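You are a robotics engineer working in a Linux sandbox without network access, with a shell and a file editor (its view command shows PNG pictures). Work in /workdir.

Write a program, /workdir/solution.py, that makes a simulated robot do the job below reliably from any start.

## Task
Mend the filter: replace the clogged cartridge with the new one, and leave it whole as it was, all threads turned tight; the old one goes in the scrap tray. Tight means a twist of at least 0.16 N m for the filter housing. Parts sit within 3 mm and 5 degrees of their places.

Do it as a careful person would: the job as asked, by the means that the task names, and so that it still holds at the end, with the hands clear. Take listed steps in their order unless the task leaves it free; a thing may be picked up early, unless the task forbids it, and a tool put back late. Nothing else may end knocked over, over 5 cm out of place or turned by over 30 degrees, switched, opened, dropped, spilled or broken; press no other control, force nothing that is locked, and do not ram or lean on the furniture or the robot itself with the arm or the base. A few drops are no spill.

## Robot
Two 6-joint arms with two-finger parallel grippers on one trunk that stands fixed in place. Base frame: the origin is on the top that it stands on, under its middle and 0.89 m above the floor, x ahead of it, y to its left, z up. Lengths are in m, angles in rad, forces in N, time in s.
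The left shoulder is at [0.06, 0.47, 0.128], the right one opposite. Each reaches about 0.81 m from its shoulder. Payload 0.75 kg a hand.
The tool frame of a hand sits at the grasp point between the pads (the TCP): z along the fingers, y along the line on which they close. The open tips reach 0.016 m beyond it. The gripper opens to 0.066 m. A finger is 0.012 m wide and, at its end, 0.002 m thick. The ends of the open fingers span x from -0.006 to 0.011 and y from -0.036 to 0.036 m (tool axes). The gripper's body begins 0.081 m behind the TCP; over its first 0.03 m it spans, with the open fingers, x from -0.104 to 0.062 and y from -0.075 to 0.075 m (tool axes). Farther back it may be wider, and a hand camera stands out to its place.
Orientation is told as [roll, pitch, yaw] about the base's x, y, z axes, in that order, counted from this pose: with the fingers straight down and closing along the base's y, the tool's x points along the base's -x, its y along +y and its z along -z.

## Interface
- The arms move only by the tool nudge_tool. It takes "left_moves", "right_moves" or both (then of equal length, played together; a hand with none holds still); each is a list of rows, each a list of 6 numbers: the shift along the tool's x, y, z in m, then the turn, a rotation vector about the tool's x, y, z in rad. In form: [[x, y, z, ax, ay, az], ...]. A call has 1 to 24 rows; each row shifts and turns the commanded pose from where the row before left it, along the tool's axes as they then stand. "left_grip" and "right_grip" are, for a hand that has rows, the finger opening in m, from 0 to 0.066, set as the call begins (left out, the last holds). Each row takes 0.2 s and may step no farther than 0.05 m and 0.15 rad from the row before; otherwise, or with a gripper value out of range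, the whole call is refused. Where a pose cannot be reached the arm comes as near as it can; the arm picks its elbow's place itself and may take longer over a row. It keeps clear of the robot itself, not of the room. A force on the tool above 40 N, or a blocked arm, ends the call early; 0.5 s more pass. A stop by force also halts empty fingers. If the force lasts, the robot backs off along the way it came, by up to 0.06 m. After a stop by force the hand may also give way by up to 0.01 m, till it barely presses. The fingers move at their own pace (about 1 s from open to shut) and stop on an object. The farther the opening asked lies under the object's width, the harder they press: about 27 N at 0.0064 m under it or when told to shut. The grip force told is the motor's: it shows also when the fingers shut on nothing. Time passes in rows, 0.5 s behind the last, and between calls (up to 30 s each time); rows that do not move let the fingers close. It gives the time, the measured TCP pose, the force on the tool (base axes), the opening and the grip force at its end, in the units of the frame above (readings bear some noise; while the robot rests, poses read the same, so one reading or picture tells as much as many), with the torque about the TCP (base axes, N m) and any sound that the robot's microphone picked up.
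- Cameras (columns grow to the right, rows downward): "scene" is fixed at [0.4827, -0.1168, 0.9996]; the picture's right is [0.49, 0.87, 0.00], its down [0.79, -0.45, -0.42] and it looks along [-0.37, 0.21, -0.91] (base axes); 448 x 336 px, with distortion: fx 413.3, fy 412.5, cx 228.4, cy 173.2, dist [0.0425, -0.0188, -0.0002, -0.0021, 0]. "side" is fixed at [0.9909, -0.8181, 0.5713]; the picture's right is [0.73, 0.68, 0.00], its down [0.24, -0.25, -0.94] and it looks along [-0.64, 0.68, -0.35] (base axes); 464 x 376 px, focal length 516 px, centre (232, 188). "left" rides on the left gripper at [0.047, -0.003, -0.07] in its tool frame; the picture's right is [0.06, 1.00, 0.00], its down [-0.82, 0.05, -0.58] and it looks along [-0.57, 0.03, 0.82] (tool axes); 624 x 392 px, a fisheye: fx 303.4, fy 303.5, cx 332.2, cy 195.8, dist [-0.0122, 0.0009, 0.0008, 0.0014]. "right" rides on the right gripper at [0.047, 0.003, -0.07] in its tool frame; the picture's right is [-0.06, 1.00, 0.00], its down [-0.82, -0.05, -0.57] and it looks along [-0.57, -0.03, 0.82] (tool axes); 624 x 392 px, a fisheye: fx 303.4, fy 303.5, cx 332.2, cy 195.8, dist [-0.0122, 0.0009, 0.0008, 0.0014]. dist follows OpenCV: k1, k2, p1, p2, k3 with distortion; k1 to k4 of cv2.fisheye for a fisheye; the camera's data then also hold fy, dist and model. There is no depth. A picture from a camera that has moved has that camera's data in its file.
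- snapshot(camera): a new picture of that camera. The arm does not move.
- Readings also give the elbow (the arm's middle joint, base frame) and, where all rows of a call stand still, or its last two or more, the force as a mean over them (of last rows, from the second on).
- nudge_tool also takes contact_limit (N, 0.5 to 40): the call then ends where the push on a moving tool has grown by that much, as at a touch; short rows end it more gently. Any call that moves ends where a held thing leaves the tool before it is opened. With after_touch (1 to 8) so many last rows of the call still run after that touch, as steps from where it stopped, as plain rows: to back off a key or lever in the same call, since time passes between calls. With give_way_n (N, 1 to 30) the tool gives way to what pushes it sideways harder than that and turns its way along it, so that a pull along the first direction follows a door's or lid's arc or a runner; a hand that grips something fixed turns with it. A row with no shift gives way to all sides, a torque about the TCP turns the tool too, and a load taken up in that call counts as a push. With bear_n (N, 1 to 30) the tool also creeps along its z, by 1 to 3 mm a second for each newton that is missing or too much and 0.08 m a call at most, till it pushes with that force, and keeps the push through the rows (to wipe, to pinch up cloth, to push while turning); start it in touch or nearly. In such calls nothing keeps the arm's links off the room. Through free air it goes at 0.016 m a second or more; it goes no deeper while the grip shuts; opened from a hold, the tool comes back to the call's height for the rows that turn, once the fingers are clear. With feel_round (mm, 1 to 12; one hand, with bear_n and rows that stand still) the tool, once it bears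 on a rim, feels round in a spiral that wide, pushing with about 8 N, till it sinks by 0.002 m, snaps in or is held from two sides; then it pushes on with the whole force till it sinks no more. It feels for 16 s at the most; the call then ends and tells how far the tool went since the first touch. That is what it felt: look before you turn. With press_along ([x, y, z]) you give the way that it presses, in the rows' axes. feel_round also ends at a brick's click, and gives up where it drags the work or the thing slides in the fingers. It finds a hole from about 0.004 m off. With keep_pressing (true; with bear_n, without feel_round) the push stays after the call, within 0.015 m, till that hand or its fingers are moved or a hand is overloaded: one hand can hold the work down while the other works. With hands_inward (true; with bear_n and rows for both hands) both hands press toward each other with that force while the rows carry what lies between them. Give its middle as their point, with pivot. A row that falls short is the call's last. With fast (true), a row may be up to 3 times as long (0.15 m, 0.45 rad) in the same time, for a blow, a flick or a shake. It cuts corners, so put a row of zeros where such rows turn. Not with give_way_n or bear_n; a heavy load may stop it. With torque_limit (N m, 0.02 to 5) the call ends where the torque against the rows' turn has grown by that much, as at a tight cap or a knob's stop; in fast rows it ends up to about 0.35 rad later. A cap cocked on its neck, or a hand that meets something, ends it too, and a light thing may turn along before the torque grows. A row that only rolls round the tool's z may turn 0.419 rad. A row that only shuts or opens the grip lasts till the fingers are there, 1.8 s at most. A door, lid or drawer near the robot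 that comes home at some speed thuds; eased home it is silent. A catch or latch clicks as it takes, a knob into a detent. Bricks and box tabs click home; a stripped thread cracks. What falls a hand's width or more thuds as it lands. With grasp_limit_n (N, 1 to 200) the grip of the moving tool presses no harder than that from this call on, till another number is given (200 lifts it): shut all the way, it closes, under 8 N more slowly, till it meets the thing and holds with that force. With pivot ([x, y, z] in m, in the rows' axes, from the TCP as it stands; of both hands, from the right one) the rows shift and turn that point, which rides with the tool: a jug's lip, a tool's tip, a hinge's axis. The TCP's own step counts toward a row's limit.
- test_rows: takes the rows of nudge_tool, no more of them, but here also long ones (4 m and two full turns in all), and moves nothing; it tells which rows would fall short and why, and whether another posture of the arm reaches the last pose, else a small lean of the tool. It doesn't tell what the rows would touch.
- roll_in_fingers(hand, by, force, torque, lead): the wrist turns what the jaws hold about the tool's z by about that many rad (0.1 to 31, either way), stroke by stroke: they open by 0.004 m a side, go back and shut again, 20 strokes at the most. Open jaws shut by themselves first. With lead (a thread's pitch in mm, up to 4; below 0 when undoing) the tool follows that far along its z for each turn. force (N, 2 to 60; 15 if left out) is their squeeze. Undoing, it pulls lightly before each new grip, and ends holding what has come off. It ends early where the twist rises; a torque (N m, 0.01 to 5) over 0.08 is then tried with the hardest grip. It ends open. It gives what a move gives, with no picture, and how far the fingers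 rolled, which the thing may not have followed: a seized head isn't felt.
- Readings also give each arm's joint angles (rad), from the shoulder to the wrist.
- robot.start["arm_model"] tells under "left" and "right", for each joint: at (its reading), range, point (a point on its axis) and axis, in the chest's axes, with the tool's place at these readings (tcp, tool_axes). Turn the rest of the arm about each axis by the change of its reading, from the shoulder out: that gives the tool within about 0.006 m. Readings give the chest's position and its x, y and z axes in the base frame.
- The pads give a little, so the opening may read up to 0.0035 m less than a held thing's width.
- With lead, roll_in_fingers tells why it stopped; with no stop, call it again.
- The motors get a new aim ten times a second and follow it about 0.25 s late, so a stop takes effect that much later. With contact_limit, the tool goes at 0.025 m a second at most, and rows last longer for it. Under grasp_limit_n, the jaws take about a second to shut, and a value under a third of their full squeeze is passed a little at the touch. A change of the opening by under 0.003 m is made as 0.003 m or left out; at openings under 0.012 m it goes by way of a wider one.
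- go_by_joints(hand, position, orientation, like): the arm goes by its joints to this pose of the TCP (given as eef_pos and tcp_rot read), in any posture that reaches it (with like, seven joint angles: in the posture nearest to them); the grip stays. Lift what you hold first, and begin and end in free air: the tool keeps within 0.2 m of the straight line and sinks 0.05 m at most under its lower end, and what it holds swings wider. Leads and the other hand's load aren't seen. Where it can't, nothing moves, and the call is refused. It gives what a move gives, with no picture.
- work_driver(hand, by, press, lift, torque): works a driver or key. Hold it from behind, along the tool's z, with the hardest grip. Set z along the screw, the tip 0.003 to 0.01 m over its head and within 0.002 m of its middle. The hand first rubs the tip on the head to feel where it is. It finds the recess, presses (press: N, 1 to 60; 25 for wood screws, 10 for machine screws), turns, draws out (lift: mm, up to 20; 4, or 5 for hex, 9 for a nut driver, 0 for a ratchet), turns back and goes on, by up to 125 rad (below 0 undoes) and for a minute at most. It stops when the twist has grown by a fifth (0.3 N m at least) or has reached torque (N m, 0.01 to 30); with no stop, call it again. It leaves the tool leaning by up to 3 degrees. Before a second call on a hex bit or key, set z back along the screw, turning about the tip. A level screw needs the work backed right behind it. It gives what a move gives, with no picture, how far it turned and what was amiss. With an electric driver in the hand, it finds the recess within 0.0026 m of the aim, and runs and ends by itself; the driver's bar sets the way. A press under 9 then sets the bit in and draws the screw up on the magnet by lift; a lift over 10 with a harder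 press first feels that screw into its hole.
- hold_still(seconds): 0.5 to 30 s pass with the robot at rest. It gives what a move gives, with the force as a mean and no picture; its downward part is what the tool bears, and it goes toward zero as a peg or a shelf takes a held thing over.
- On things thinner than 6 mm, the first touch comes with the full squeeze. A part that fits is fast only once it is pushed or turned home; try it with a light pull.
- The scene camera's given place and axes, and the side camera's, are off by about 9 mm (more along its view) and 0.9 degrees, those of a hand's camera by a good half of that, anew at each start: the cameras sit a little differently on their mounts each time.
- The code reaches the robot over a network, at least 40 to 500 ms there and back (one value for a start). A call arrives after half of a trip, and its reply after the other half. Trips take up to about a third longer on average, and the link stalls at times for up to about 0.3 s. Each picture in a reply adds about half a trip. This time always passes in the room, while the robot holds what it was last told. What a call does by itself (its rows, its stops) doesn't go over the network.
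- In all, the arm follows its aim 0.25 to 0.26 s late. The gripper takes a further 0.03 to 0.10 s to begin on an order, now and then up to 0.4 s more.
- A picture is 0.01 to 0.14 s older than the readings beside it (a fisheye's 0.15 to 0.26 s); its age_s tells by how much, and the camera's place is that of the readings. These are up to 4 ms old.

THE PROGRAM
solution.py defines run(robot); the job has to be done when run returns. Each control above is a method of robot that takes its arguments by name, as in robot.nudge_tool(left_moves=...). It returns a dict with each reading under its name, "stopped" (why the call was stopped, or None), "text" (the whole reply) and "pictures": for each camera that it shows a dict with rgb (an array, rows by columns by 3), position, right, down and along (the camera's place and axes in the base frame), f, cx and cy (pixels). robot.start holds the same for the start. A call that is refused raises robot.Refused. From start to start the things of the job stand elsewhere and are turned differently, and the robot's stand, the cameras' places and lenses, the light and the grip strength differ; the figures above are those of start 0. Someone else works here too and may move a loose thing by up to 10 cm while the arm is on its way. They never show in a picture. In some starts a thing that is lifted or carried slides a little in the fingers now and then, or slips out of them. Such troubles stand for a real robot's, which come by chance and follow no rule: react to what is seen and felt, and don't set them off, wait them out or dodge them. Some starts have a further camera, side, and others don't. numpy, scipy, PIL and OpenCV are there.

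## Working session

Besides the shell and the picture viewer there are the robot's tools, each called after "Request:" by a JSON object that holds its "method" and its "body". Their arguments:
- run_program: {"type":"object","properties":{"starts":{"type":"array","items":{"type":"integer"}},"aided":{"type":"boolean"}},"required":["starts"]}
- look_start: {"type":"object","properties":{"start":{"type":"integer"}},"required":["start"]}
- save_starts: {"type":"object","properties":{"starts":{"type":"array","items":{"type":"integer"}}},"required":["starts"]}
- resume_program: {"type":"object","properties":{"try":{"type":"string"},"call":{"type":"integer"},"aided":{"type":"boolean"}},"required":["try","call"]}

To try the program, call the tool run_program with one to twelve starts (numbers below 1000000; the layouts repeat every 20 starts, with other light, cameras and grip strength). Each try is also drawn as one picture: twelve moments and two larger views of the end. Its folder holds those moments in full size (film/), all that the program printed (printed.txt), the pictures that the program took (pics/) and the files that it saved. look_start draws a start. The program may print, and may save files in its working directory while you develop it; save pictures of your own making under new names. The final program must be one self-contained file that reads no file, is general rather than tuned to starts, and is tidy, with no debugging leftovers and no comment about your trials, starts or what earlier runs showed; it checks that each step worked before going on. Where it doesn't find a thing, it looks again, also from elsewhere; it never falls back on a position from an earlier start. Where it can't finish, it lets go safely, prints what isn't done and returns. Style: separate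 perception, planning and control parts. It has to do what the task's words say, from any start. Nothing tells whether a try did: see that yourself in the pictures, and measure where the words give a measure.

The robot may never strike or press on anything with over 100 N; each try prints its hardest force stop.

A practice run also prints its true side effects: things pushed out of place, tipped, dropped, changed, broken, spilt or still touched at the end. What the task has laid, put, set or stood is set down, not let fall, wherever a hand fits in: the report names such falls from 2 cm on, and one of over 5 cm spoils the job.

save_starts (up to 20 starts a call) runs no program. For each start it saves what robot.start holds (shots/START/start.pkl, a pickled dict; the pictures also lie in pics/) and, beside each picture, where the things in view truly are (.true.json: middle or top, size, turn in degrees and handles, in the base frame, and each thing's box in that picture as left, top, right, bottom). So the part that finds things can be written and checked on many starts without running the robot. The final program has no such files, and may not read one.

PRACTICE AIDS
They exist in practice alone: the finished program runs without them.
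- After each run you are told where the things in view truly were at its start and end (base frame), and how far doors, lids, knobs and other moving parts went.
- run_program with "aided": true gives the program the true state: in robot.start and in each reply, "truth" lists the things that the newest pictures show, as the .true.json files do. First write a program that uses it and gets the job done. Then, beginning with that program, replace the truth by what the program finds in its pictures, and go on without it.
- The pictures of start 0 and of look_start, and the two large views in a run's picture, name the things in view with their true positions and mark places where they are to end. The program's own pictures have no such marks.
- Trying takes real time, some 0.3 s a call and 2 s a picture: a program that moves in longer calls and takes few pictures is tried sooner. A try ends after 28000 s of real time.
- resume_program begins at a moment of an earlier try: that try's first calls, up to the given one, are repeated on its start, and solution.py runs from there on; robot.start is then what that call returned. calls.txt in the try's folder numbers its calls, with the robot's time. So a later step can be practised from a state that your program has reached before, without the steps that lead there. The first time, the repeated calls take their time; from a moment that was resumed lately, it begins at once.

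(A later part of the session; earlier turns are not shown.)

Request:
{"method": "run_program", "body": {"starts": [0,1,2,3,4,5,7,10,16,17,18,19], "aided": true}}

```text
start 0: the program ran to its end; ended at 22 s after 19 calls; force stops 0; side effects: none; picture: runs/013_start0/film.png
truly, at the start (base frame, m): water filter base middle [0.204, 0.009, 0.098], turned 99.0 degrees; new cartridge middle [0.124, 0.279, 0.057], turned 98.0 degrees; filter housing middle [0.212, -0.037, 0.093], turned 99.0 degrees; scrap top [0.075, -0.234, 0.004], turned 81.0 degrees; scrap tray middle [0.075, -0.234, 0.015], turned 81.0 degrees; blue saucer tray middle [0.086, 0.273, 0.006], turned 98.0 degrees
truly, at the end (base frame, m): water filter base middle [0.204, 0.009, 0.098], turned 99.0 degrees; new cartridge middle [0.124, 0.279, 0.057], turned 98.0 degrees; filter housing middle [0.212, -0.037, 0.093], turned 99.0 degrees; scrap top [0.075, -0.234, 0.004], turned 81.0 degrees; blue saucer tray middle [0.086, 0.273, 0.006], turned 98.0 degrees; scrap tray middle [0.075, -0.234, 0.015], turned 81.0 degrees; water filter leaflet middle [-0.21, 0.107, 0.133], turned 99.0 degrees
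left 1.4 [0.327 0.134 0.33 ] err [ 1.  -1.8  0.1] [-2.  2.  0.] lag [[0, -7, 11, 0, -7, -1], [6, 4, 1, 1, 2, 2]]
right 1.4 [ 0.3308 -0.122   0.33  ] err [-0.3 -0.3 -0.7] [-0.  4.  2.] lag [[0, 2, -4, 0, 2, 1], [6, 10, 12, 1, 2, 2]]
left 4.2 [0.3  0.42 0.33] err [-1.3  2.9 -6.1] [-12.  -2.   9.] lag [[16, 4, -13, -11, 15, 6], [4, 0, -8, 1, 2, 2]]
right 4.2 [ 0.3  -0.42  0.33] err [-2.5 -2.2 -1.6] [16.  3. -5.] lag [[17, 9, -15, 0, 6, 10], [4, 7, 8, 1, 2, 2]]
right 8.0 [ 0.212 -0.037  0.31 ] err [-4.8  3.9 -2.2] [-5. -3.  7.] lag [[6, 0, -4, 5, 1, 5], [1, 5, 6, 1, 2, 2]]
left 8.0 [0.124 0.279 0.28 ] err [0.2 5.5 1.3] [  4. -17. -11.] lag [[11, 17, -18, 5, 7, 12], [2, 3, -7, 1, 2, 2]]
right 10.5 [ 0.172 -0.037  0.23 ] err [-1.6  0.2 -3.7] [-12.  -2.   5.] lag [[1, -5, -6, 9, 0, 5], [1, 6, 5, 1, 2, 2]]
left 10.5 [0.084 0.279 0.2  ] err [-0.9 -4.4  3.2] [-5. -7. -4.] lag [[2, 10, -8, 10, 7, 5], [1, 2, -2, 1, 2, 2]]
right 12.8 [ 0.212 -0.037  0.23 ] err [-3.1  2.1  2.5] [ 2.  1. -5.] lag [[-2, -7, 1, 8, -5, -1], [3, 5, 1, 1, 1, 3]]
left 12.8 [0.124 0.279 0.19 ] err [-2.2 -1.2  3.4] [-9. -3.  7.] lag [[-5, 14, -5, 10, 4, -6], [6, 3, -1, 1, 2, 4]]
right 15.1 [ 0.212 -0.037  0.195] err [-2.1  4.2  0.2] [ 3.  1. -5.] lag [[-5, -12, 8, 8, -7, -7], [4, 7, 4, 1, 1, 4]]
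left 15.1 [0.124 0.279 0.15 ] err [-1.2 -1.3  0.5] [-3. -2.  5.] lag [[-8, 13, -4, 10, 5, -13], [7, 2, -1, 1, 2, 5]]
right 17.2 [ 0.215 -0.035  0.195] err [-2.  -0.2  0.2] [0. 0. 5.] lag [[-6, -12, 8, 8, -6, -6], [5, 7, 4, 1, 1, 4]]
left 17.2 [0.122 0.282 0.15 ] err [-0.4 -0.7 -1. ] [2. 0. 5.] lag [[-9, 11, -4, 10, 7, -16], [7, 4, -1, 1, 3, 5]]
right 21.0 [ 0.212 -0.037  0.195] err [ 0.7 -1.3 -0.7] [-2.  2. -0.] lag [[-6, -10, 3, 8, -5, -3], [5, 7, 4, 1, 1, 4]]
left 21.0 [0.124 0.279 0.15 ] err [-1.1  2.  -1.6] [ 2. -0. -4.] lag [[-10, 13, -8, 10, 7, -16], [7, 5, 1, 1, 2, 5]]

start 1: the program crashed; ended at 8 s after 7 calls; force stops 0; side effects: none; picture: runs/013_start1/film.png
truly, at the start (base frame, m): water filter base middle [0.148, -0.011, 0.098], turned -77.0 degrees; new cartridge middle [0.042, -0.251, 0.057], turned -97.0 degrees; filter housing middle [0.138, 0.034, 0.093], turned -77.0 degrees; scrap top [0.121, 0.268, 0.004], turned -68.0 degrees; water filter leaflet middle [0.368, -0.096, 0.133], turned -93.0 degrees; scrap tray middle [0.121, 0.268, 0.015], turned -68.0 degrees; blue saucer tray middle [0.079, -0.255, 0.006], turned -97.0 degrees
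truly, at the end (base frame, m): water filter base middle [0.148, -0.011, 0.098], turned -77.0 degrees; new cartridge middle [0.042, -0.251, 0.057], turned -97.0 degrees; filter housing middle [0.138, 0.034, 0.093], turned -77.0 degrees; scrap top [0.121, 0.268, 0.004], turned -68.0 degrees; blue saucer tray middle [0.079, -0.255, 0.006], turned -97.0 degrees; water filter leaflet middle [0.368, -0.096, 0.133], turned -93.0 degrees; scrap tray middle [0.121, 0.268, 0.015], turned -68.0 degrees
left 1.2 [0.3478 0.2325 0.33  ] err [-0.3 -0.3 -1.6] [-2.  2. -3.] lag [[0, 1, -4, 0, 5, 2], [6, 10, 13, 1, 2, 2]]
right 1.2 [ 0.3376 -0.0986  0.33  ] err [ -1.6  -2.  -11.1] [0. 0. 3.] lag [[0, 0, 0, 0, 0, 3], [6, 9, 9, 1, 2, 2]]
left 4.1 [0.3  0.42 0.33] err [-2.8  1.2 -1.9] [-7.  9.  3.] lag [[7, 5, -11, -8, 4, 5], [4, 8, 8, 1, 2, 2]]
right 4.1 [ 0.3  -0.42  0.33] err [ -1.6  -3.  -13.9] [12. -2. -5.] lag [[17, 17, 0, 0, 0, 14], [4, 4, 9, 1, 2, 2]]
left 7.4 [0.138 0.034 0.31 ] err [-2.6 -3.2 -2.4] [  9. -17.  -4.] lag [[-5, -8, 3, 10, -3, 2], [1, 6, 6, 1, 2, 2]]
right 7.4 [ 0.042 -0.251  0.28 ] err [ -5.8  -0.6 -20.1] [-14. -18.   7.] lag [[-15, 16, 0, 16, 50, -17], [-4, 4, 9, 1, 2, 1]]
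Traceback (most recent call last):
  File "solution.py", line 109, in run
    d.move({S: (H+[-0.04, 0.0, 0.23], R), N: (C+[-0.04, 0, 0.2], R)}); d.snap(S, 'H obl'); d.snap(N, 'C obl')
    ~~~~~~^^^^^^^^^^^^^^^^^^^^^^^^^^^^^^^^^^^^^^^^^^^^^^^^^^^^^^^^^^^
  File "solution.py", line 88, in move
    rep = s.upd(s.robot.nudge_tool(**a, **kw))
                ~~~~~~~~~~~~~~~~~~^^^^^^^^^^^
Refused: row 1 steps farther than a row can; nothing moved

start 2: the program ran to its end; ended at 17 s after 19 calls; force stops 0; side effects: none; picture: runs/013_start2/film.png
truly, at the start (base frame, m): water filter base middle [0.187, -0.016, 0.098], turned -121.0 degrees; new cartridge middle [0.153, -0.269, 0.057], turned -86.0 degrees; filter housing middle [0.211, 0.023, 0.093], turned -121.0 degrees; scrap top [0.196, 0.263, 0.004], turned -63.0 degrees; water filter leaflet middle [0.471, -0.077, 0.133], turned -79.0 degrees; scrap tray middle [0.196, 0.263, 0.015], turned -63.0 degrees; blue saucer tray middle [0.191, -0.266, 0.006], turned -86.0 degrees
truly, at the end (base frame, m): water filter base middle [0.187, -0.016, 0.098], turned -121.0 degrees; new cartridge middle [0.153, -0.269, 0.057], turned -86.0 degrees; filter housing middle [0.211, 0.023, 0.093], turned -121.0 degrees; scrap top [0.196, 0.263, 0.004], turned -63.0 degrees; blue saucer tray middle [0.191, -0.266, 0.006], turned -86.0 degrees; water filter leaflet middle [0.471, -0.077, 0.133], turned -79.0 degrees; scrap tray middle [0.196, 0.263, 0.015], turned -63.0 degrees
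left 1.2 [0.3274 0.1331 0.33  ] err [-0.3 -0.3 -2.2] [ 0.  0. -2.] lag [[0, 3, -10, 0, 10, 1], [6, 12, 17, 1, 2, 2]]
right 1.2 [ 0.33   -0.1232  0.33  ] err [-0.4  0.2 -1.8] [ 0. -2.  3.] lag [[0, 5, -13, 0, 13, 2], [6, 13, 18, 1, 2, 2]]
left 3.8 [0.3  0.42 0.33] err [-4.4  3.1 -1.8] [-10.  14.   7.] lag [[16, 10, -20, 0, 4, 8], [4, 9, 13, 1, 2, 2]]
right 3.8 [ 0.3  -0.42  0.33] err [-3.1 -2.8 -1.3] [14.  7. -7.] lag [[18, 12, -22, 0, 12, 10], [4, 10, 15, 1, 2, 2]]
left 7.2 [0.211 0.023 0.31 ] err [-7.  -3.9  2.8] [-21. -18. -13.] lag [[0, 10, -20, 11, 4, 6], [0, 9, 13, 1, 2, 2]]
right 7.2 [ 0.153 -0.269  0.28 ] err [-3.1  6.7 10.3] [ 21. -14.   7.] lag [[-5, 8, 8, 4, 5, -9], [-2, 9, 8, 1, 3, 1]]
left 8.9 [0.171 0.023 0.23 ] err [ -1.9  -0.3 -11.4] [30.  5.  5.] lag [[-5, -8, -28, 13, 2, -3], [-1, 9, 12, 1, 2, 2]]
right 8.9 [ 0.113 -0.269  0.2  ] err [ 1.  -3.1 -3.6] [-7. -4. -0.] lag [[-2, 11, -1, 9, 8, -7], [-2, 8, 4, 1, 3, 1]]
left 10.4 [0.211 0.023 0.23 ] err [ 0.1 -3.9 11.6] [-32.  -7.  -0.] lag [[-5, -6, -11, 11, -1, -3], [0, 10, 0, 1, 2, 2]]
right 10.4 [ 0.153 -0.269  0.19 ] err [-2.5 -1.8 -4.5] [-15.   7.  10.] lag [[-6, 9, -7, 8, 8, -6], [0, 7, 7, 1, 3, 1]]
left 12.0 [0.211 0.023 0.195] err [ 0.3 -4.1 -1.1] [-7.  0. -1.] lag [[-5, -11, -5, 10, 1, -3], [0, 9, 3, 1, 1, 2]]
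right 12.0 [ 0.153 -0.269  0.15 ] err [-0.2  0.5 -1.9] [4. 2. 3.] lag [[-5, 8, -10, 8, 13, -3], [0, 7, 6, 1, 3, 1]]
left 13.3 [0.214 0.025 0.195] err [-1.9 -1.4  1.6] [-5. -4. -2.] lag [[-8, -10, -4, 11, 2, -4], [1, 8, 3, 1, 2, 2]]
right 13.3 [ 0.151 -0.266  0.15 ] err [ 1.3 -2.1 -1.6] [-9.  7. -2.] lag [[-1, 7, -10, 7, 11, 0], [3, 7, 6, 1, 2, 2]]
left 16.9 [0.211 0.023 0.195] err [1.4 0.5 3.6] [-2. -0.  4.] lag [[-5, -9, 5, 11, -7, -5], [1, 8, 3, 1, 2, 2]]
right 16.9 [ 0.153 -0.269  0.15 ] err [-0.3  1.2  0.3] [ 2. -2. -2.] lag [[-2, 6, -10, 7, 12, -2], [3, 7, 6, 1, 2, 2]]

start 3: the program crashed; ended at 5 s after 4 calls; force stops 0; side effects: none; picture: runs/013_start3/film.png
truly, at the start (base frame, m): water filter base middle [0.266, -0.043, 0.098], turned -78.0 degrees; new cartridge middle [0.08, -0.284, 0.057], turned -119.0 degrees; filter housing middle [0.257, 0.002, 0.093], turned -78.0 degrees; scrap top [0.081, 0.223, 0.004], turned -70.0 degrees; water filter leaflet middle [0.494, -0.124, 0.133], turned -94.0 degrees; blue saucer tray middle [0.113, -0.303, 0.006], turned -119.0 degrees; scrap tray middle [0.081, 0.223, 0.015], turned -70.0 degrees
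truly, at the end (base frame, m): water filter base middle [0.266, -0.043, 0.098], turned -78.0 degrees; new cartridge middle [0.08, -0.284, 0.057], turned -119.0 degrees; filter housing middle [0.257, 0.002, 0.093], turned -78.0 degrees; scrap top [0.081, 0.223, 0.004], turned -70.0 degrees; blue saucer tray middle [0.113, -0.303, 0.006], turned -119.0 degrees; scrap tray middle [0.081, 0.223, 0.015], turned -70.0 degrees; water filter leaflet middle [0.494, -0.124, 0.133], turned -94.0 degrees
left 1.4 [0.3407 0.0916 0.33  ] err [ -1.8   2.6 -18.2] [-6. -5. -0.] lag [[0, 0, 0, 1, 0, 1], [6, 9, 9, 1, 2, 2]]
right 1.4 [ 0.3449 -0.2349  0.33  ] err [ 0.3 -0.8 -2. ] [-4.  2.  2.] lag [[0, 0, -4, 2, 3, 3], [6, 9, 13, 1, 2, 2]]
left 4.5 [0.3  0.42 0.33] err [ -0.8   5.8 -23.5] [-17.  -2.   5.] lag [[31, 21, 0, -15, 0, 26], [2, 3, 9, 1, 2, 1]]
right 4.5 [ 0.3  -0.42  0.33] err [-3.  -3.2 -0.8] [ 8. -0. -7.] lag [[12, 8, -12, -4, 5, 9], [3, 5, 7, 1, 2, 2]]
Traceback (most recent call last):
  File "solution.py", line 108, in run
    d.move({S: (H+[0, 0.0, 0.31], R), N: (C+[0, 0, 0.28], R)}); d.snap(S, 'H high'); d.snap(N, 'C high')
    ~~~~~~^^^^^^^^^^^^^^^^^^^^^^^^^^^^^^^^^^^^^^^^^^^^^^^^^^^^
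  File "solution.py", line 88, in move
    rep = s.upd(s.robot.nudge_tool(**a, **kw))
                ~~~~~~~~~~~~~~~~~~^^^^^^^^^^^
Refused: row 1 steps farther than a row can; nothing moved

start 4: the program ran to its end; ended at 23 s after 19 calls; force stops 0; side effects: none; picture: runs/013_start4/film.png
truly, at the start (base frame, m): water filter base middle [0.171, -0.019, 0.098], turned -74.0 degrees; new cartridge middle [0.043, -0.297, 0.057], turned -80.0 degrees; filter housing middle [0.158, 0.026, 0.093], turned -74.0 degrees; scrap top [0.044, 0.25, 0.004], turned -71.0 degrees; water filter leaflet middle [0.452, -0.06, 0.133], turned -72.0 degrees; blue saucer tray middle [0.08, -0.291, 0.006], turned -80.0 degrees; scrap tray middle [0.044, 0.25, 0.015], turned -71.0 degrees
truly, at the end (base frame, m): water filter base middle [0.171, -0.019, 0.098], turned -74.0 degrees; new cartridge middle [0.043, -0.297, 0.057], turned -80.0 degrees; filter housing middle [0.158, 0.026, 0.093], turned -74.0 degrees; scrap top [0.044, 0.25, 0.004], turned -71.0 degrees; blue saucer tray middle [0.08, -0.291, 0.006], turned -80.0 degrees; scrap tray middle [0.044, 0.25, 0.015], turned -71.0 degrees; water filter leaflet middle [0.452, -0.06, 0.133], turned -72.0 degrees
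left 1.3 [0.3231 0.1422 0.33  ] err [-0.2  0.2 -2.2] [ 5.  4. -3.] lag [[0, 0, -5, 0, 2, 2], [6, 9, 13, 1, 2, 2]]
right 1.3 [ 0.3243 -0.1375  0.33  ] err [ 0.3 -0.1 -1.8] [-4.  5.  2.] lag [[5, -1, -2, -2, -1, 2], [4, 8, 10, 1, 2, 2]]
left 4.2 [0.3  0.42 0.33] err [-1.2  3.  -0.7] [-11.   4.   7.] lag [[16, 4, -9, -10, 2, 10], [3, 8, 11, 1, 2, 2]]
right 4.2 [ 0.3  -0.42  0.33] err [-1.5 -1.8 -0.7] [14.  1. -2.] lag [[20, 4, -8, -15, 2, 11], [4, 6, 8, 1, 2, 2]]
left 8.3 [0.158 0.026 0.31 ] err [-5.7 -3.   0.1] [  4. -21.  -2.] lag [[-1, -6, 7, 12, -6, 2], [-1, 6, 8, 1, 2, 1]]
right 8.3 [ 0.043 -0.297  0.28 ] err [-1.6  1.7  2.6] [ 28. -26.   7.] lag [[-13, 10, -5, -15, 13, -14], [-4, 7, 7, 1, 2, 1]]
left 11.0 [0.118 0.026 0.23 ] err [ 1.2 -0.5 -4.8] [ 7. -4.  2.] lag [[-1, -10, 2, 16, -1, 1], [-1, 7, 6, 1, 2, 1]]
right 11.0 [ 0.003 -0.297  0.2  ] err [ 8.6  0.9 -2.9] [ -5. -40.  -2.] lag [[-9, 6, -8, 18, 10, -12], [-3, 7, 5, 1, 2, 1]]
left 13.6 [0.158 0.026 0.23 ] err [-3.6  1.2  1.4] [-3. -0.  1.] lag [[-4, -5, -2, 16, 1, -3], [1, 10, 9, 1, 2, 3]]
right 13.6 [ 0.043 -0.297  0.19 ] err [-3.  -1.  -0.1] [ 2. -3.  7.] lag [[-20, 8, -10, 21, 10, -20], [4, 6, 5, 1, 2, 3]]
left 16.1 [0.158 0.026 0.195] err [-2.2 -0.3  0.4] [-2.  3.  2.] lag [[-6, -5, -3, 16, 1, -5], [2, 10, 9, 1, 2, 3]]
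right 16.1 [ 0.043 -0.297  0.15 ] err [-0.2  0.4  0.4] [-2.  4. -5.] lag [[-19, 7, -8, 18, 9, -20], [3, 5, 5, 1, 2, 3]]
left 18.4 [0.161 0.028 0.195] err [-1.  -0.8 -0.4] [-2.  5.  3.] lag [[-6, -5, -3, 13, 1, -7], [2, 10, 9, 1, 2, 3]]
right 18.4 [ 0.041 -0.294  0.15 ] err [ 1.1 -0.1 -2.3] [-7.  2. -7.] lag [[-15, 5, -10, 17, 11, -19], [5, 5, 6, 1, 2, 3]]
left 22.3 [0.158 0.026 0.195] err [ 1.6 -0.4  1.8] [-7.  1.  9.] lag [[-2, -5, 0, 11, 1, -11], [2, 10, 9, 1, 2, 3]]
right 22.3 [ 0.043 -0.297  0.15 ] err [-0.4 -0.1 -0.1] [0. 0. 0.] lag [[-15, 5, -10, 17, 11, -20], [5, 5, 6, 1, 2, 3]]

start 5: the program ran to its end; ended at 16 s after 19 calls; force stops 0; side effects: none; picture: runs/013_start5/film.png
truly, at the start (base frame, m): water filter base middle [0.178, -0.013, 0.098], turned -123.0 degrees; new cartridge middle [0.034, -0.246, 0.057], turned -85.0 degrees; filter housing middle [0.203, 0.026, 0.093], turned -123.0 degrees; scrap top [0.128, 0.257, 0.004], turned -61.0 degrees; water filter leaflet middle [0.463, -0.021, 0.133], turned -91.0 degrees; scrap tray middle [0.128, 0.257, 0.015], turned -61.0 degrees; blue saucer tray middle [0.072, -0.243, 0.006], turned -85.0 degrees
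truly, at the end (base frame, m): water filter base middle [0.178, -0.013, 0.098], turned -123.0 degrees; new cartridge middle [0.034, -0.246, 0.057], turned -85.0 degrees; filter housing middle [0.203, 0.026, 0.093], turned -123.0 degrees; scrap top [0.128, 0.257, 0.004], turned -61.0 degrees; blue saucer tray middle [0.072, -0.243, 0.006], turned -85.0 degrees; water filter leaflet middle [0.463, -0.021, 0.133], turned -91.0 degrees; scrap tray middle [0.128, 0.257, 0.015], turned -61.0 degrees
left 1.2 [0.3282 0.1312 0.33  ] err [ 1.1 -0.7 -2.3] [ 0.  0. -2.] lag [[0, 0, -5, 0, 8, 3], [6, 9, 13, 1, 2, 2]]
right 1.2 [ 0.3332 -0.1124  0.33  ] err [-0.2  0.1 -1.3] [ 0.  2. -2.] lag [[0, 5, -12, -2, 10, -3], [6, 12, 16, 1, 2, 2]]
left 3.8 [0.3  0.42 0.33] err [-3.6  2.6 -2. ] [-12.   9.   9.] lag [[15, 8, -16, 0, 7, 7], [4, 6, 8, 1, 2, 2]]
right 3.8 [ 0.3  -0.42  0.33] err [-2.4 -3.9 -0.1] [ 7.  9. -3.] lag [[18, 9, -16, -2, 3, 11], [4, 11, 15, 1, 2, 1]]
left 7.1 [0.203 0.026 0.31 ] err [-9.8 -2.9  2.6] [ -0.  -9. -14.] lag [[-4, -4, 13, 10, -12, 2], [-1, 4, 2, 1, 2, 2]]
right 7.1 [ 0.034 -0.246  0.28 ] err [-5.1  1.8  2.8] [ 10. -14.  12.] lag [[-9, 5, -6, 12, 2, -8], [-3, 10, 13, 1, 2, 1]]
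left 8.7 [0.163 0.026 0.23 ] err [ 1.8 -0.9 -8.1] [ 7. -4.  7.] lag [[-3, -9, 0, 15, 3, -3], [-1, 5, -1, 1, 1, 2]]
right 8.7 [-0.006 -0.246  0.2  ] err [ 2.6  0.1 -4.9] [ -9. -14.  -5.] lag [[-8, 1, -12, 20, 6, -11], [-3, 10, 10, 1, 2, 1]]
left 10.1 [0.203 0.026 0.23 ] err [-4.5  2.4  1.3] [ 0. 11. -5.] lag [[-5, -3, -7, 9, 2, -3], [0, 9, 3, 1, 1, 2]]
right 10.1 [ 0.034 -0.246  0.19 ] err [-3.  -1.   0.3] [ 9. -2.  4.] lag [[-17, 5, -14, 21, 9, -18], [3, 7, 9, 1, 2, 3]]
left 11.5 [0.203 0.026 0.195] err [-1.7 -1.6  0.6] [-2.  0. -5.] lag [[-6, -4, -4, 9, 2, -3], [1, 8, 5, 1, 1, 2]]
right 11.5 [ 0.034 -0.246  0.15 ] err [-0.2 -0.1  1.1] [ 0.  2. -3.] lag [[-16, 5, -13, 20, 7, -19], [3, 7, 9, 1, 2, 3]]
left 12.7 [0.206 0.028 0.195] err [-1.2 -0.3 -1.2] [2. 0. 4.] lag [[-7, -4, -5, 9, 2, -6], [1, 8, 4, 1, 1, 2]]
right 12.7 [ 0.032 -0.243  0.15 ] err [1.1 2.  0.9] [ 3.  2. -3.] lag [[-14, 4, -11, 20, 7, -17], [4, 7, 8, 1, 2, 3]]
left 16.2 [0.203 0.026 0.195] err [1.7 1.1 1.7] [-2. -0.  3.] lag [[-3, -1, -5, 9, 1, -5], [1, 8, 4, 1, 1, 2]]
right 16.2 [ 0.034 -0.246  0.15 ] err [-1.2 -0.1  1.4] [-2.  2.  5.] lag [[-16, 4, -9, 20, 5, -16], [3, 7, 8, 1, 1, 3]]

start 7: the program ran to its end; ended at 20 s after 19 calls; force stops 0; side effects: none; picture: runs/013_start7/film.png
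truly, at the start (base frame, m): water filter base middle [0.185, 0.029, 0.098], turned 99.0 degrees; new cartridge middle [0.176, 0.265, 0.057], turned 75.0 degrees; filter housing middle [0.192, -0.016, 0.093], turned 99.0 degrees; scrap top [0.074, -0.234, 0.004], turned 93.0 degrees; scrap tray middle [0.074, -0.234, 0.015], turned 93.0 degrees; blue saucer tray middle [0.14, 0.274, 0.006], turned 75.0 degrees
truly, at the end (base frame, m): water filter base middle [0.185, 0.029, 0.098], turned 99.0 degrees; new cartridge middle [0.176, 0.265, 0.057], turned 75.0 degrees; filter housing middle [0.192, -0.016, 0.093], turned 99.0 degrees; scrap top [0.074, -0.234, 0.004], turned 93.0 degrees; blue saucer tray middle [0.14, 0.274, 0.006], turned 75.0 degrees; scrap tray middle [0.074, -0.234, 0.015], turned 93.0 degrees; water filter leaflet middle [-0.197, -0.019, 0.133], turned 85.0 degrees
left 1.3 [0.2716 0.0998 0.33  ] err [ 0.1  0.3 -0.2] [ 2.  2. -0.] lag [[0, -1, 1, 0, -2, 0], [6, 8, 8, 1, 2, 2]]
right 1.3 [ 0.3206 -0.1467  0.33  ] err [ 0.2  0.7 -0.9] [-4.  0.  0.] lag [[-4, -2, 2, 3, -2, -1], [4, 7, 8, 1, 2, 2]]
left 4.2 [0.3  0.42 0.33] err [-1.2  3.9 -2. ] [-16.   4.   4.] lag [[23, 5, -9, -17, 2, 16], [2, 6, 5, 1, 2, 1]]
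right 4.2 [ 0.3  -0.42  0.33] err [-0.3 -2.8 -0.6] [14.  4. -7.] lag [[11, -1, -1, -10, -1, 8], [-1, 6, 6, 1, 2, 1]]
right 7.8 [ 0.192 -0.016  0.31 ] err [-3.  -3.7  3.2] [  9. -16.  -3.] lag [[4, -1, -1, 4, -1, 6], [-2, 6, 6, 1, 2, 1]]
left 7.8 [0.176 0.265 0.28 ] err [-1.3 -1.1  3.6] [ -5. -21.  -0.] lag [[7, 9, -3, -2, 3, 1], [-2, 8, 4, 1, 2, 1]]
right 10.0 [ 0.152 -0.016  0.23 ] err [ 1.1 -1.4 -5.3] [ -3. -11.  -0.] lag [[2, 6, -28, 14, 18, 5], [-2, 6, 6, 1, 1, 1]]
left 10.0 [0.136 0.265 0.2  ] err [ 1.1  1.3 -0.3] [-4. -7.  2.] lag [[9, 14, -7, 1, 7, 0], [-2, 6, 2, 1, 2, 1]]
right 12.0 [ 0.192 -0.016  0.23 ] err [-3.7 -1.8  3.6] [ 3.  2. -5.] lag [[-1, 12, -31, 13, 17, 0], [0, 10, 8, 1, 1, 3]]
left 12.0 [0.176 0.265 0.19 ] err [-3.7 -0.6 -3.4] [ 11.   5. -12.] lag [[0, 11, -10, 2, 7, -2], [3, 4, 4, 1, 2, 1]]
right 14.0 [ 0.192 -0.016  0.195] err [-1.7  1.2  0.7] [-0.  4.  4.] lag [[-2, 11, -28, 11, 14, 0], [0, 10, 9, 1, 1, 3]]
left 14.0 [0.176 0.265 0.15 ] err [ 0.6 -1.4  1.2] [-2.  4. -5.] lag [[2, 9, -7, 2, 6, 2], [3, 4, 5, 1, 2, 1]]
right 15.8 [ 0.195 -0.014  0.195] err [-1.5  0.1  0.3] [2. 0. 3.] lag [[-3, 11, -29, 11, 14, 0], [0, 10, 10, 1, 1, 3]]
left 15.8 [0.174 0.268 0.15 ] err [ 0.5 -0.7  0.1] [-3.  0. -6.] lag [[2, 9, -7, 1, 7, 5], [3, 4, 5, 1, 2, 2]]
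right 19.5 [ 0.192 -0.016  0.195] err [ 1.1  0.2 -2.8] [-4.  4. -0.] lag [[0, 6, -29, 9, 15, 3], [1, 10, 10, 1, 1, 3]]
left 19.5 [0.176 0.265 0.15 ] err [-0.6  1.1 -0.5] [1. 2. 3.] lag [[2, 9, -8, 1, 6, 5], [3, 4, 6, 1, 1, 1]]

start 10: the program ran to its end; ended at 22 s after 19 calls; force stops 0; side effects: none; picture: runs/013_start10/film.png
truly, at the start (base frame, m): water filter base middle [0.184, 0.032, 0.098], turned 106.0 degrees; new cartridge middle [0.161, 0.271, 0.057], turned 97.0 degrees; filter housing middle [0.197, -0.012, 0.093], turned 106.0 degrees; scrap top [0.058, -0.241, 0.004], turned 100.0 degrees; blue saucer tray middle [0.123, 0.266, 0.006], turned 97.0 degrees; scrap tray middle [0.058, -0.241, 0.015], turned 100.0 degrees
truly, at the end (base frame, m): water filter base middle [0.184, 0.032, 0.098], turned 106.0 degrees; new cartridge middle [0.161, 0.271, 0.057], turned 97.0 degrees; filter housing middle [0.197, -0.012, 0.093], turned 106.0 degrees; scrap top [0.058, -0.241, 0.004], turned 100.0 degrees; blue saucer tray middle [0.123, 0.266, 0.006], turned 97.0 degrees; scrap tray middle [0.058, -0.241, 0.015], turned 100.0 degrees; water filter leaflet middle [-0.184, 0.008, 0.133], turned 82.0 degrees
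left 1.3 [0.3147 0.1617 0.33  ] err [ 0.8  1.8 -0.6] [ 3. -1. -1.] lag [[0, 2, -3, 2, 2, 4], [6, 11, 12, 1, 2, 2]]
right 1.3 [ 0.327  -0.1304  0.33  ] err [ 1.9  2.3 -1.1] [-2.  2. -2.] lag [[0, -10, 15, 0, -10, -2], [6, 2, -2, 1, 2, 2]]
left 4.1 [0.3  0.42 0.33] err [-3.4  2.3 -3.5] [-8.  5.  9.] lag [[10, 10, -19, -5, 8, 6], [4, 7, 5, 1, 2, 2]]
right 4.1 [ 0.3  -0.42  0.33] err [-0.7  0.8 -1.1] [16. -3. -5.] lag [[7, -6, 8, -16, -1, -3], [5, 0, -4, 1, 2, 2]]
right 8.0 [ 0.197 -0.012  0.31 ] err [-4.1 -7.9  0.2] [ -3. -19.   5.] lag [[-2, -6, 8, 5, -1, 2], [3, 0, -4, 1, 2, 2]]
left 8.0 [0.161 0.271 0.28 ] err [-1.2 -2.4  5.7] [-12. -18.  -4.] lag [[-4, 13, -5, 5, 7, -6], [0, 7, 3, 1, 2, 2]]
right 10.6 [ 0.157 -0.012  0.23 ] err [ 0.8 -5.2 -6.1] [-9. -4. -3.] lag [[-1, 11, -37, 10, 20, 1], [3, 0, -5, 1, 1, 2]]
left 10.6 [0.121 0.271 0.2  ] err [-0.5 -0.6  1.2] [5. 0. 2.] lag [[-7, 10, -1, 6, 2, -11], [0, 8, 5, 1, 2, 2]]
right 12.9 [ 0.197 -0.012  0.23 ] err [-0.5 -7.   4.3] [ 2. -3. -2.] lag [[1, 26, -37, 11, 23, 1], [2, 11, -5, 1, 2, 2]]
left 12.9 [0.161 0.271 0.19 ] err [-1.  -1.  -1.7] [7. 5. 1.] lag [[-10, 6, -1, 5, 1, -14], [1, 6, 4, 1, 2, 2]]
right 15.2 [ 0.197 -0.012  0.195] err [ 0.4  0.  -0.6] [ 0.  0. -2.] lag [[1, 26, -38, 11, 24, 0], [2, 11, -5, 1, 2, 2]]
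left 15.2 [0.161 0.271 0.15 ] err [ 0.5 -0.7 -1.6] [-2.  2.  0.] lag [[-8, 4, -2, 5, 5, -12], [1, 6, 4, 1, 2, 2]]
right 17.3 [ 0.2   -0.01   0.195] err [-2.9 -3.2 -5.9] [-25.   9.  -2.] lag [[0, 25, -44, 11, 20, -2], [3, 10, 0, 1, 1, 2]]
left 17.3 [0.159 0.274 0.15 ] err [ 0.9  0.8 -0.5] [2. 0. 0.] lag [[-7, 4, -3, 5, 5, -11], [2, 6, 4, 1, 2, 3]]
right 21.1 [ 0.197 -0.012  0.195] err [ 1.2  0.3 -4.1] [-13.   4.  -4.] lag [[2, 13, -44, 11, 13, -4], [3, 11, 0, 1, 1, 2]]
left 21.1 [0.161 0.271 0.15 ] err [-0.2  1.3 -2.3] [0. 0. 0.] lag [[-6, 5, -6, 5, 7, -10], [2, 6, 6, 1, 2, 3]]

start 16: the program ran to its end; ended at 17 s after 19 calls; force stops 0; side effects: none; picture: runs/013_start16/film.png
truly, at the start (base frame, m): water filter base middle [0.184, 0.012, 0.098], turned 82.0 degrees; new cartridge middle [0.16, 0.316, 0.057], turned 123.0 degrees; filter housing middle [0.178, -0.033, 0.093], turned 82.0 degrees; scrap top [0.168, -0.267, 0.004], turned 59.0 degrees; scrap tray middle [0.168, -0.267, 0.015], turned 59.0 degrees; blue saucer tray middle [0.128, 0.295, 0.006], turned 123.0 degrees
truly, at the end (base frame, m): water filter base middle [0.184, 0.012, 0.098], turned 82.0 degrees; new cartridge middle [0.16, 0.316, 0.057], turned 123.0 degrees; filter housing middle [0.178, -0.033, 0.093], turned 82.0 degrees; scrap top [0.168, -0.267, 0.004], turned 59.0 degrees; blue saucer tray middle [0.128, 0.295, 0.006], turned 123.0 degrees; scrap tray middle [0.168, -0.267, 0.015], turned 59.0 degrees; water filter leaflet middle [-0.193, -0.032, 0.133], turned 84.0 degrees
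left 1.2 [0.3356 0.1104 0.33  ] err [ 0.2  0.2 -4. ] [-4. -2. -3.] lag [[0, 0, 0, 0, 0, 3], [6, 9, 9, 1, 2, 2]]
right 1.2 [ 0.3317 -0.1166  0.33  ] err [ 1.1  1.7 -2.1] [-1.  2.  5.] lag [[0, -6, 5, 0, -1, 4], [6, 5, 6, 1, 2, 2]]
left 3.9 [0.3  0.42 0.33] err [-5.2  3.9 -8.6] [-18.  -3.   5.] lag [[22, 24, -43, -17, 29, 17], [3, 3, -3, 1, 2, 2]]
right 3.9 [ 0.3  -0.42  0.33] err [-0.1 -2.8 -0.2] [16.  4. -3.] lag [[21, -5, 4, 0, -2, 18], [4, 5, 5, 1, 2, 2]]
right 7.2 [ 0.178 -0.033  0.31 ] err [-10.7   1.8  -2. ] [-4. -9.  5.] lag [[-1, 4, -17, 10, 11, 1], [-2, 7, 10, 1, 2, 1]]
left 7.2 [0.16  0.316 0.28 ] err [ 0.2 -3.4  5.9] [  2. -23.   0.] lag [[-1, 19, -22, 2, 24, -6], [-4, 0, -2, 1, 3, 0]]
right 8.8 [ 0.138 -0.033  0.23 ] err [ 1.4  1.6 -2. ] [-12.  -0.   2.] lag [[1, -6, -6, 12, 1, 4], [-2, 11, 14, 1, 3, 1]]
left 8.8 [0.12  0.316 0.2  ] err [ 1.1 -3.1 -1.5] [-2. -5.  2.] lag [[-4, 14, -21, 5, 33, -12], [-4, 4, -2, 1, 3, 0]]
right 10.2 [ 0.178 -0.033  0.23 ] err [-3.7  3.5  3.2] [ 6. -0. -7.] lag [[-4, -9, 4, 11, -3, -4], [1, 9, 8, 1, 2, 3]]
left 10.2 [0.16  0.316 0.19 ] err [-2.2  0.9 -2. ] [  5.   9. -12.] lag [[-5, 14, -25, 2, 31, -6], [-4, 4, 1, 1, 3, -1]]
right 11.6 [ 0.178 -0.033  0.195] err [-3.1  1.5 -0.8] [-4.  2. -3.] lag [[-7, -12, 6, 11, -5, -8], [2, 10, 9, 1, 2, 4]]
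left 11.6 [0.16  0.316 0.15 ] err [ 1.6 -1.7  0.2] [ 0.  5. -7.] lag [[-2, 9, -22, 0, 32, 1], [-5, 2, 2, 1, 3, 0]]
right 12.8 [ 0.181 -0.031  0.195] err [ 0.5 -0.6  1.2] [ 4.  2. -3.] lag [[-6, -10, 6, 11, -5, -9], [2, 11, 9, 1, 2, 4]]
left 12.8 [0.158 0.319 0.15 ] err [ 1.9  0.9 -1.4] [ 7. -2.  9.] lag [[0, 7, -22, 2, 33, 0], [-3, 4, 2, 1, 3, 0]]
right 16.4 [ 0.178 -0.033  0.195] err [ 1.3 -2.1 -0.5] [ 3. -1. -4.] lag [[-2, -2, -8, 11, 3, -9], [2, 10, 9, 1, 2, 4]]
left 16.4 [0.16  0.316 0.15 ] err [ 0.2  1.5 -2.7] [ 4.  4. 10.] lag [[1, 6, -25, 2, 34, -1], [-2, 4, 4, 1, 3, 0]]

start 17: the program crashed; ended at 1 s after 2 calls; force stops 0; side effects: none; picture: runs/013_start17/film.png
truly, at the start (base frame, m): water filter base middle [0.149, -0.063, 0.098], turned -80.0 degrees; new cartridge middle [0.144, -0.287, 0.057], turned -109.0 degrees; filter housing middle [0.142, -0.018, 0.093], turned -80.0 degrees; scrap top [0.156, 0.191, 0.004], turned -77.0 degrees; water filter leaflet middle [0.445, -0.166, 0.133], turned -87.0 degrees; blue saucer tray middle [0.18, -0.299, 0.006], turned -109.0 degrees; scrap tray middle [0.156, 0.191, 0.015], turned -77.0 degrees
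truly, at the end (base frame, m): water filter base middle [0.149, -0.063, 0.098], turned -80.0 degrees; new cartridge middle [0.144, -0.287, 0.057], turned -109.0 degrees; filter housing middle [0.142, -0.018, 0.093], turned -80.0 degrees; scrap top [0.156, 0.191, 0.004], turned -77.0 degrees; water filter leaflet middle [0.445, -0.166, 0.133], turned -87.0 degrees; blue saucer tray middle [0.18, -0.299, 0.006], turned -109.0 degrees; scrap tray middle [0.156, 0.191, 0.015], turned -77.0 degrees
left 0.8 [0.3481 0.0567 0.33  ] err [ -1.5   1.9 -60.7] [-5. -2. -7.] lag [[0, 0, 0, 0, 0, 10], [6, 9, 9, 1, 2, 2]]
right 0.8 [ 0.3437 -0.237   0.33  ] err [ -0.3  -0.4 -56.4] [-12.  14.   3.] lag [[0, 9, 0, 0, 0, 2], [6, 19, 9, 1, 2, 2]]
Traceback (most recent call last):
  File "solution.py", line 106, in run
    d.move({'left': ([0.3, 0.42, 0.33], R), 'right': ([0.3, -0.42, 0.33], R)})
    ~~~~~~^^^^^^^^^^^^^^^^^^^^^^^^^^^^^^^^^^^^^^^^^^^^^^^^^^^^^^^^^^^^^^^^^^^^
  File "solution.py", line 88, in move
    rep = s.upd(s.robot.nudge_tool(**a, **kw))
                ~~~~~~~~~~~~~~~~~~^^^^^^^^^^^
Refused: row 1 steps farther than a row can; nothing moved

start 18: the program ran to its end; ended at 22 s after 19 calls; force stops 0; side effects: none; picture: runs/013_start18/film.png
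truly, at the start (base frame, m): water filter base middle [0.228, -0.016, 0.098], turned -52.0 degrees; new cartridge middle [0.159, -0.273, 0.057], turned -75.0 degrees; filter housing middle [0.199, 0.021, 0.093], turned -52.0 degrees; scrap top [0.113, 0.252, 0.004], turned -125.0 degrees; water filter leaflet middle [0.496, -0.001, 0.133], turned -90.0 degrees; blue saucer tray middle [0.195, -0.263, 0.006], turned -75.0 degrees; scrap tray middle [0.113, 0.252, 0.015], turned -125.0 degrees
truly, at the end (base frame, m): water filter base middle [0.228, -0.016, 0.098], turned -52.0 degrees; new cartridge middle [0.159, -0.273, 0.057], turned -75.0 degrees; filter housing middle [0.199, 0.021, 0.093], turned -52.0 degrees; scrap top [0.113, 0.252, 0.004], turned -125.0 degrees; blue saucer tray middle [0.195, -0.263, 0.006], turned -75.0 degrees; water filter leaflet middle [0.496, -0.001, 0.133], turned -90.0 degrees; scrap tray middle [0.113, 0.252, 0.015], turned -125.0 degrees
left 1.3 [0.3217 0.1452 0.33  ] err [-0.6  0.4 -1. ] [ 2.  2. -2.] lag [[0, 2, -4, 0, 2, 1], [6, 10, 13, 1, 2, 2]]
right 1.3 [ 0.3355 -0.1063  0.33  ] err [-3.1 -3.9  1.9] [10. -8.  2.] lag [[0, 0, 0, 0, 0, 2], [6, 9, 9, 1, 2, 2]]
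left 4.2 [0.3  0.42 0.33] err [-1.2  5.6 -2.1] [-12.   4.   7.] lag [[25, 7, -14, -13, 6, 19], [2, 8, 8, 1, 2, 1]]
right 4.2 [ 0.3  -0.42  0.33] err [-1.6 -4.7 -6. ] [ 19.  -2. -12.] lag [[28, 13, -28, -18, 22, 15], [3, 5, 2, 1, 2, 2]]
left 8.0 [0.199 0.021 0.31 ] err [-9.2 -3.2 -1.5] [  7. -16.  -1.] lag [[4, 15, -35, 7, 19, 5], [-4, 9, 12, 1, 2, 1]]
right 8.0 [ 0.159 -0.273  0.28 ] err [-1.4  1.8  2.6] [  0. -26.  12.] lag [[5, 15, -23, 4, 25, 2], [-4, 6, 0, 1, 2, 1]]
left 10.4 [0.159 0.021 0.23 ] err [ 0.8 -2.7 -2.8] [14. -4.  4.] lag [[2, -1, -17, 13, 6, 1], [-4, 13, 16, 1, 3, 1]]
right 10.4 [ 0.119 -0.273  0.2  ] err [-1.3  0.8  1.5] [ 2. -7. -2.] lag [[-4, 16, -21, 8, 23, -9], [-4, 6, 1, 1, 2, 1]]
left 12.7 [0.199 0.021 0.23 ] err [-5.3 -3.8  3.4] [-7.  2. -4.] lag [[-4, -4, -6, 11, 1, -4], [0, 11, 10, 1, 2, 2]]
right 12.7 [ 0.159 -0.273  0.19 ] err [-3.2  1.7 -2.1] [-3.  3.  9.] lag [[-12, 14, -23, 7, 26, -12], [1, 5, 2, 1, 2, 2]]
left 14.9 [0.199 0.021 0.195] err [-0.8  0.4 -0.3] [ 0.  5. -2.] lag [[-4, -4, -8, 9, 1, -2], [0, 11, 9, 1, 2, 2]]
right 14.9 [ 0.159 -0.273  0.15 ] err [0.  1.8 1.2] [-0.  3.  4.] lag [[-12, 12, -19, 7, 24, -11], [1, 4, 4, 1, 2, 1]]
left 16.9 [0.202 0.023 0.195] err [-2.4 -1.3 -0.1] [ 2. -0. -2.] lag [[-6, -5, -6, 9, 0, -4], [1, 11, 10, 1, 2, 2]]
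right 16.9 [ 0.157 -0.27   0.15 ] err [ 1.4 -0.3 -0.1] [ 2.  2. -7.] lag [[-9, 12, -19, 6, 24, -10], [3, 4, 4, 1, 2, 2]]
left 20.7 [0.199 0.021 0.195] err [ 2.1 -2.2  3.7] [-12.  -2.   5.] lag [[-6, -12, 9, 9, 0, -5], [1, 11, 9, 1, 2, 2]]
right 20.7 [ 0.159 -0.273  0.15 ] err [ 0.   0.6 -1.5] [-5.  0. -7.] lag [[-10, 9, -19, 7, 25, -13], [3, 6, 4, 1, 3, 3]]

start 19: the program ran to its end; ended at 15 s after 19 calls; force stops 0; side effects: none; picture: runs/013_start19/film.png
truly, at the start (base frame, m): water filter base middle [0.218, 0.016, 0.098], turned -93.0 degrees; new cartridge middle [0.116, -0.263, 0.057], turned -108.0 degrees; filter housing middle [0.221, 0.062, 0.093], turned -93.0 degrees; scrap top [0.072, 0.267, 0.004], turned -98.0 degrees; water filter leaflet middle [0.465, -0.047, 0.133], turned -94.0 degrees; scrap tray middle [0.072, 0.267, 0.015], turned -98.0 degrees; blue saucer tray middle [0.152, -0.275, 0.006], turned -108.0 degrees
truly, at the end (base frame, m): water filter base middle [0.218, 0.016, 0.098], turned -93.0 degrees; new cartridge middle [0.116, -0.263, 0.057], turned -108.0 degrees; filter housing middle [0.221, 0.062, 0.093], turned -93.0 degrees; scrap top [0.072, 0.267, 0.004], turned -98.0 degrees; blue saucer tray middle [0.152, -0.275, 0.006], turned -108.0 degrees; water filter leaflet middle [0.465, -0.047, 0.133], turned -94.0 degrees; scrap tray middle [0.072, 0.267, 0.015], turned -98.0 degrees
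left 1.2 [0.3489 0.2308 0.33  ] err [-0.2  0.5 -1.7] [ 0.  2. -2.] lag [[0, 2, -5, 0, 5, 2], [6, 10, 14, 1, 2, 2]]
right 1.2 [ 0.3949 -0.4718  0.33  ] err [-0.4  0.  -1.9] [-3.  5.  2.] lag [[-3, 0, -3, 3, 1, 1], [5, 9, 12, 1, 2, 2]]
left 3.2 [0.3  0.42 0.33] err [-2.2  1.6  0.3] [-7.  3.  9.] lag [[8, 5, -8, 0, 2, 2], [4, 8, 12, 1, 2, 2]]
right 3.2 [ 0.3  -0.42  0.33] err [-0.2 -0.5 -0.1] [-2.  2.  0.] lag [[-2, 0, -3, 4, 0, 2], [5, 9, 12, 1, 2, 2]]
left 6.2 [0.221 0.062 0.31 ] err [-3.5 -3.3 -1.5] [ 5. -7. -5.] lag [[-3, -2, -1, 9, 0, -3], [1, 7, 11, 1, 2, 2]]
right 6.2 [ 0.116 -0.263  0.28 ] err [-0.7  3.1  1.9] [ -2. -14.  -2.] lag [[-21, -8, 8, 17, -2, -15], [5, 9, 11, 1, 2, 2]]
left 7.8 [0.181 0.062 0.23 ] err [ 0.5 -0.1 -5.4] [15. -3.  0.] lag [[-5, -8, -4, 14, 1, -5], [1, 9, 10, 1, 2, 2]]
right 7.8 [ 0.076 -0.263  0.2  ] err [ 2.4 -4.5 -4.5] [-8. -5. -5.] lag [[-15, -3, -5, 21, 1, -14], [5, 7, 7, 1, 2, 2]]
left 9.1 [0.221 0.062 0.23 ] err [-1.2  0.   1.7] [-5. -4. -2.] lag [[-6, -5, -6, 15, 2, -5], [3, 10, 11, 1, 3, 2]]
right 9.1 [ 0.116 -0.263  0.19 ] err [ 0.1 -1.1 -1.4] [ -5.   4. -10.] lag [[-13, -3, -7, 19, 1, -17], [3, 7, 7, 1, 2, 3]]
left 10.5 [0.221 0.062 0.195] err [-0.8 -0.5  0.4] [-2.  4.  0.] lag [[-6, -6, -5, 13, 2, -5], [3, 10, 11, 1, 3, 2]]
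right 10.5 [ 0.116 -0.263  0.15 ] err [ 0.9 -0.3 -0.1] [-4.  2. -2.] lag [[-11, -5, -6, 19, -1, -15], [4, 6, 8, 1, 2, 2]]
left 11.6 [0.224 0.064 0.195] err [-1.  -0.3 -1.6] [ 3.  4. -0.] lag [[-7, -7, -5, 12, 2, -5], [3, 11, 11, 1, 3, 2]]
right 11.6 [ 0.114 -0.26   0.15 ] err [ 1.2 -0.9 -1.2] [-7.  2.  3.] lag [[-9, -6, -7, 19, -1, -12], [5, 6, 8, 1, 2, 3]]
left 15.2 [0.221 0.062 0.195] err [ 2.8 -0.6  3.9] [-9. -4.  5.] lag [[-2, -2, 5, 13, 2, -5], [3, 11, 11, 1, 3, 2]]
right 15.2 [ 0.116 -0.263  0.15 ] err [0.  0.  0.3] [ 3. -5.  2.] lag [[-10, -5, -7, 21, -1, -13], [6, 5, 8, 1, 2, 4]]
```

```bash
cd /workdir; ls runs
```

```text
002_start8
003_start8
004_start8
005_start8
006_start8
007_start8
008_start8
009_start8
010_start8
011_start8
012_start8
013_start0
013_start1
013_start10
013_start16
013_start17
013_start18
013_start19
013_start2
013_start3
013_start4
013_start5
013_start7
```

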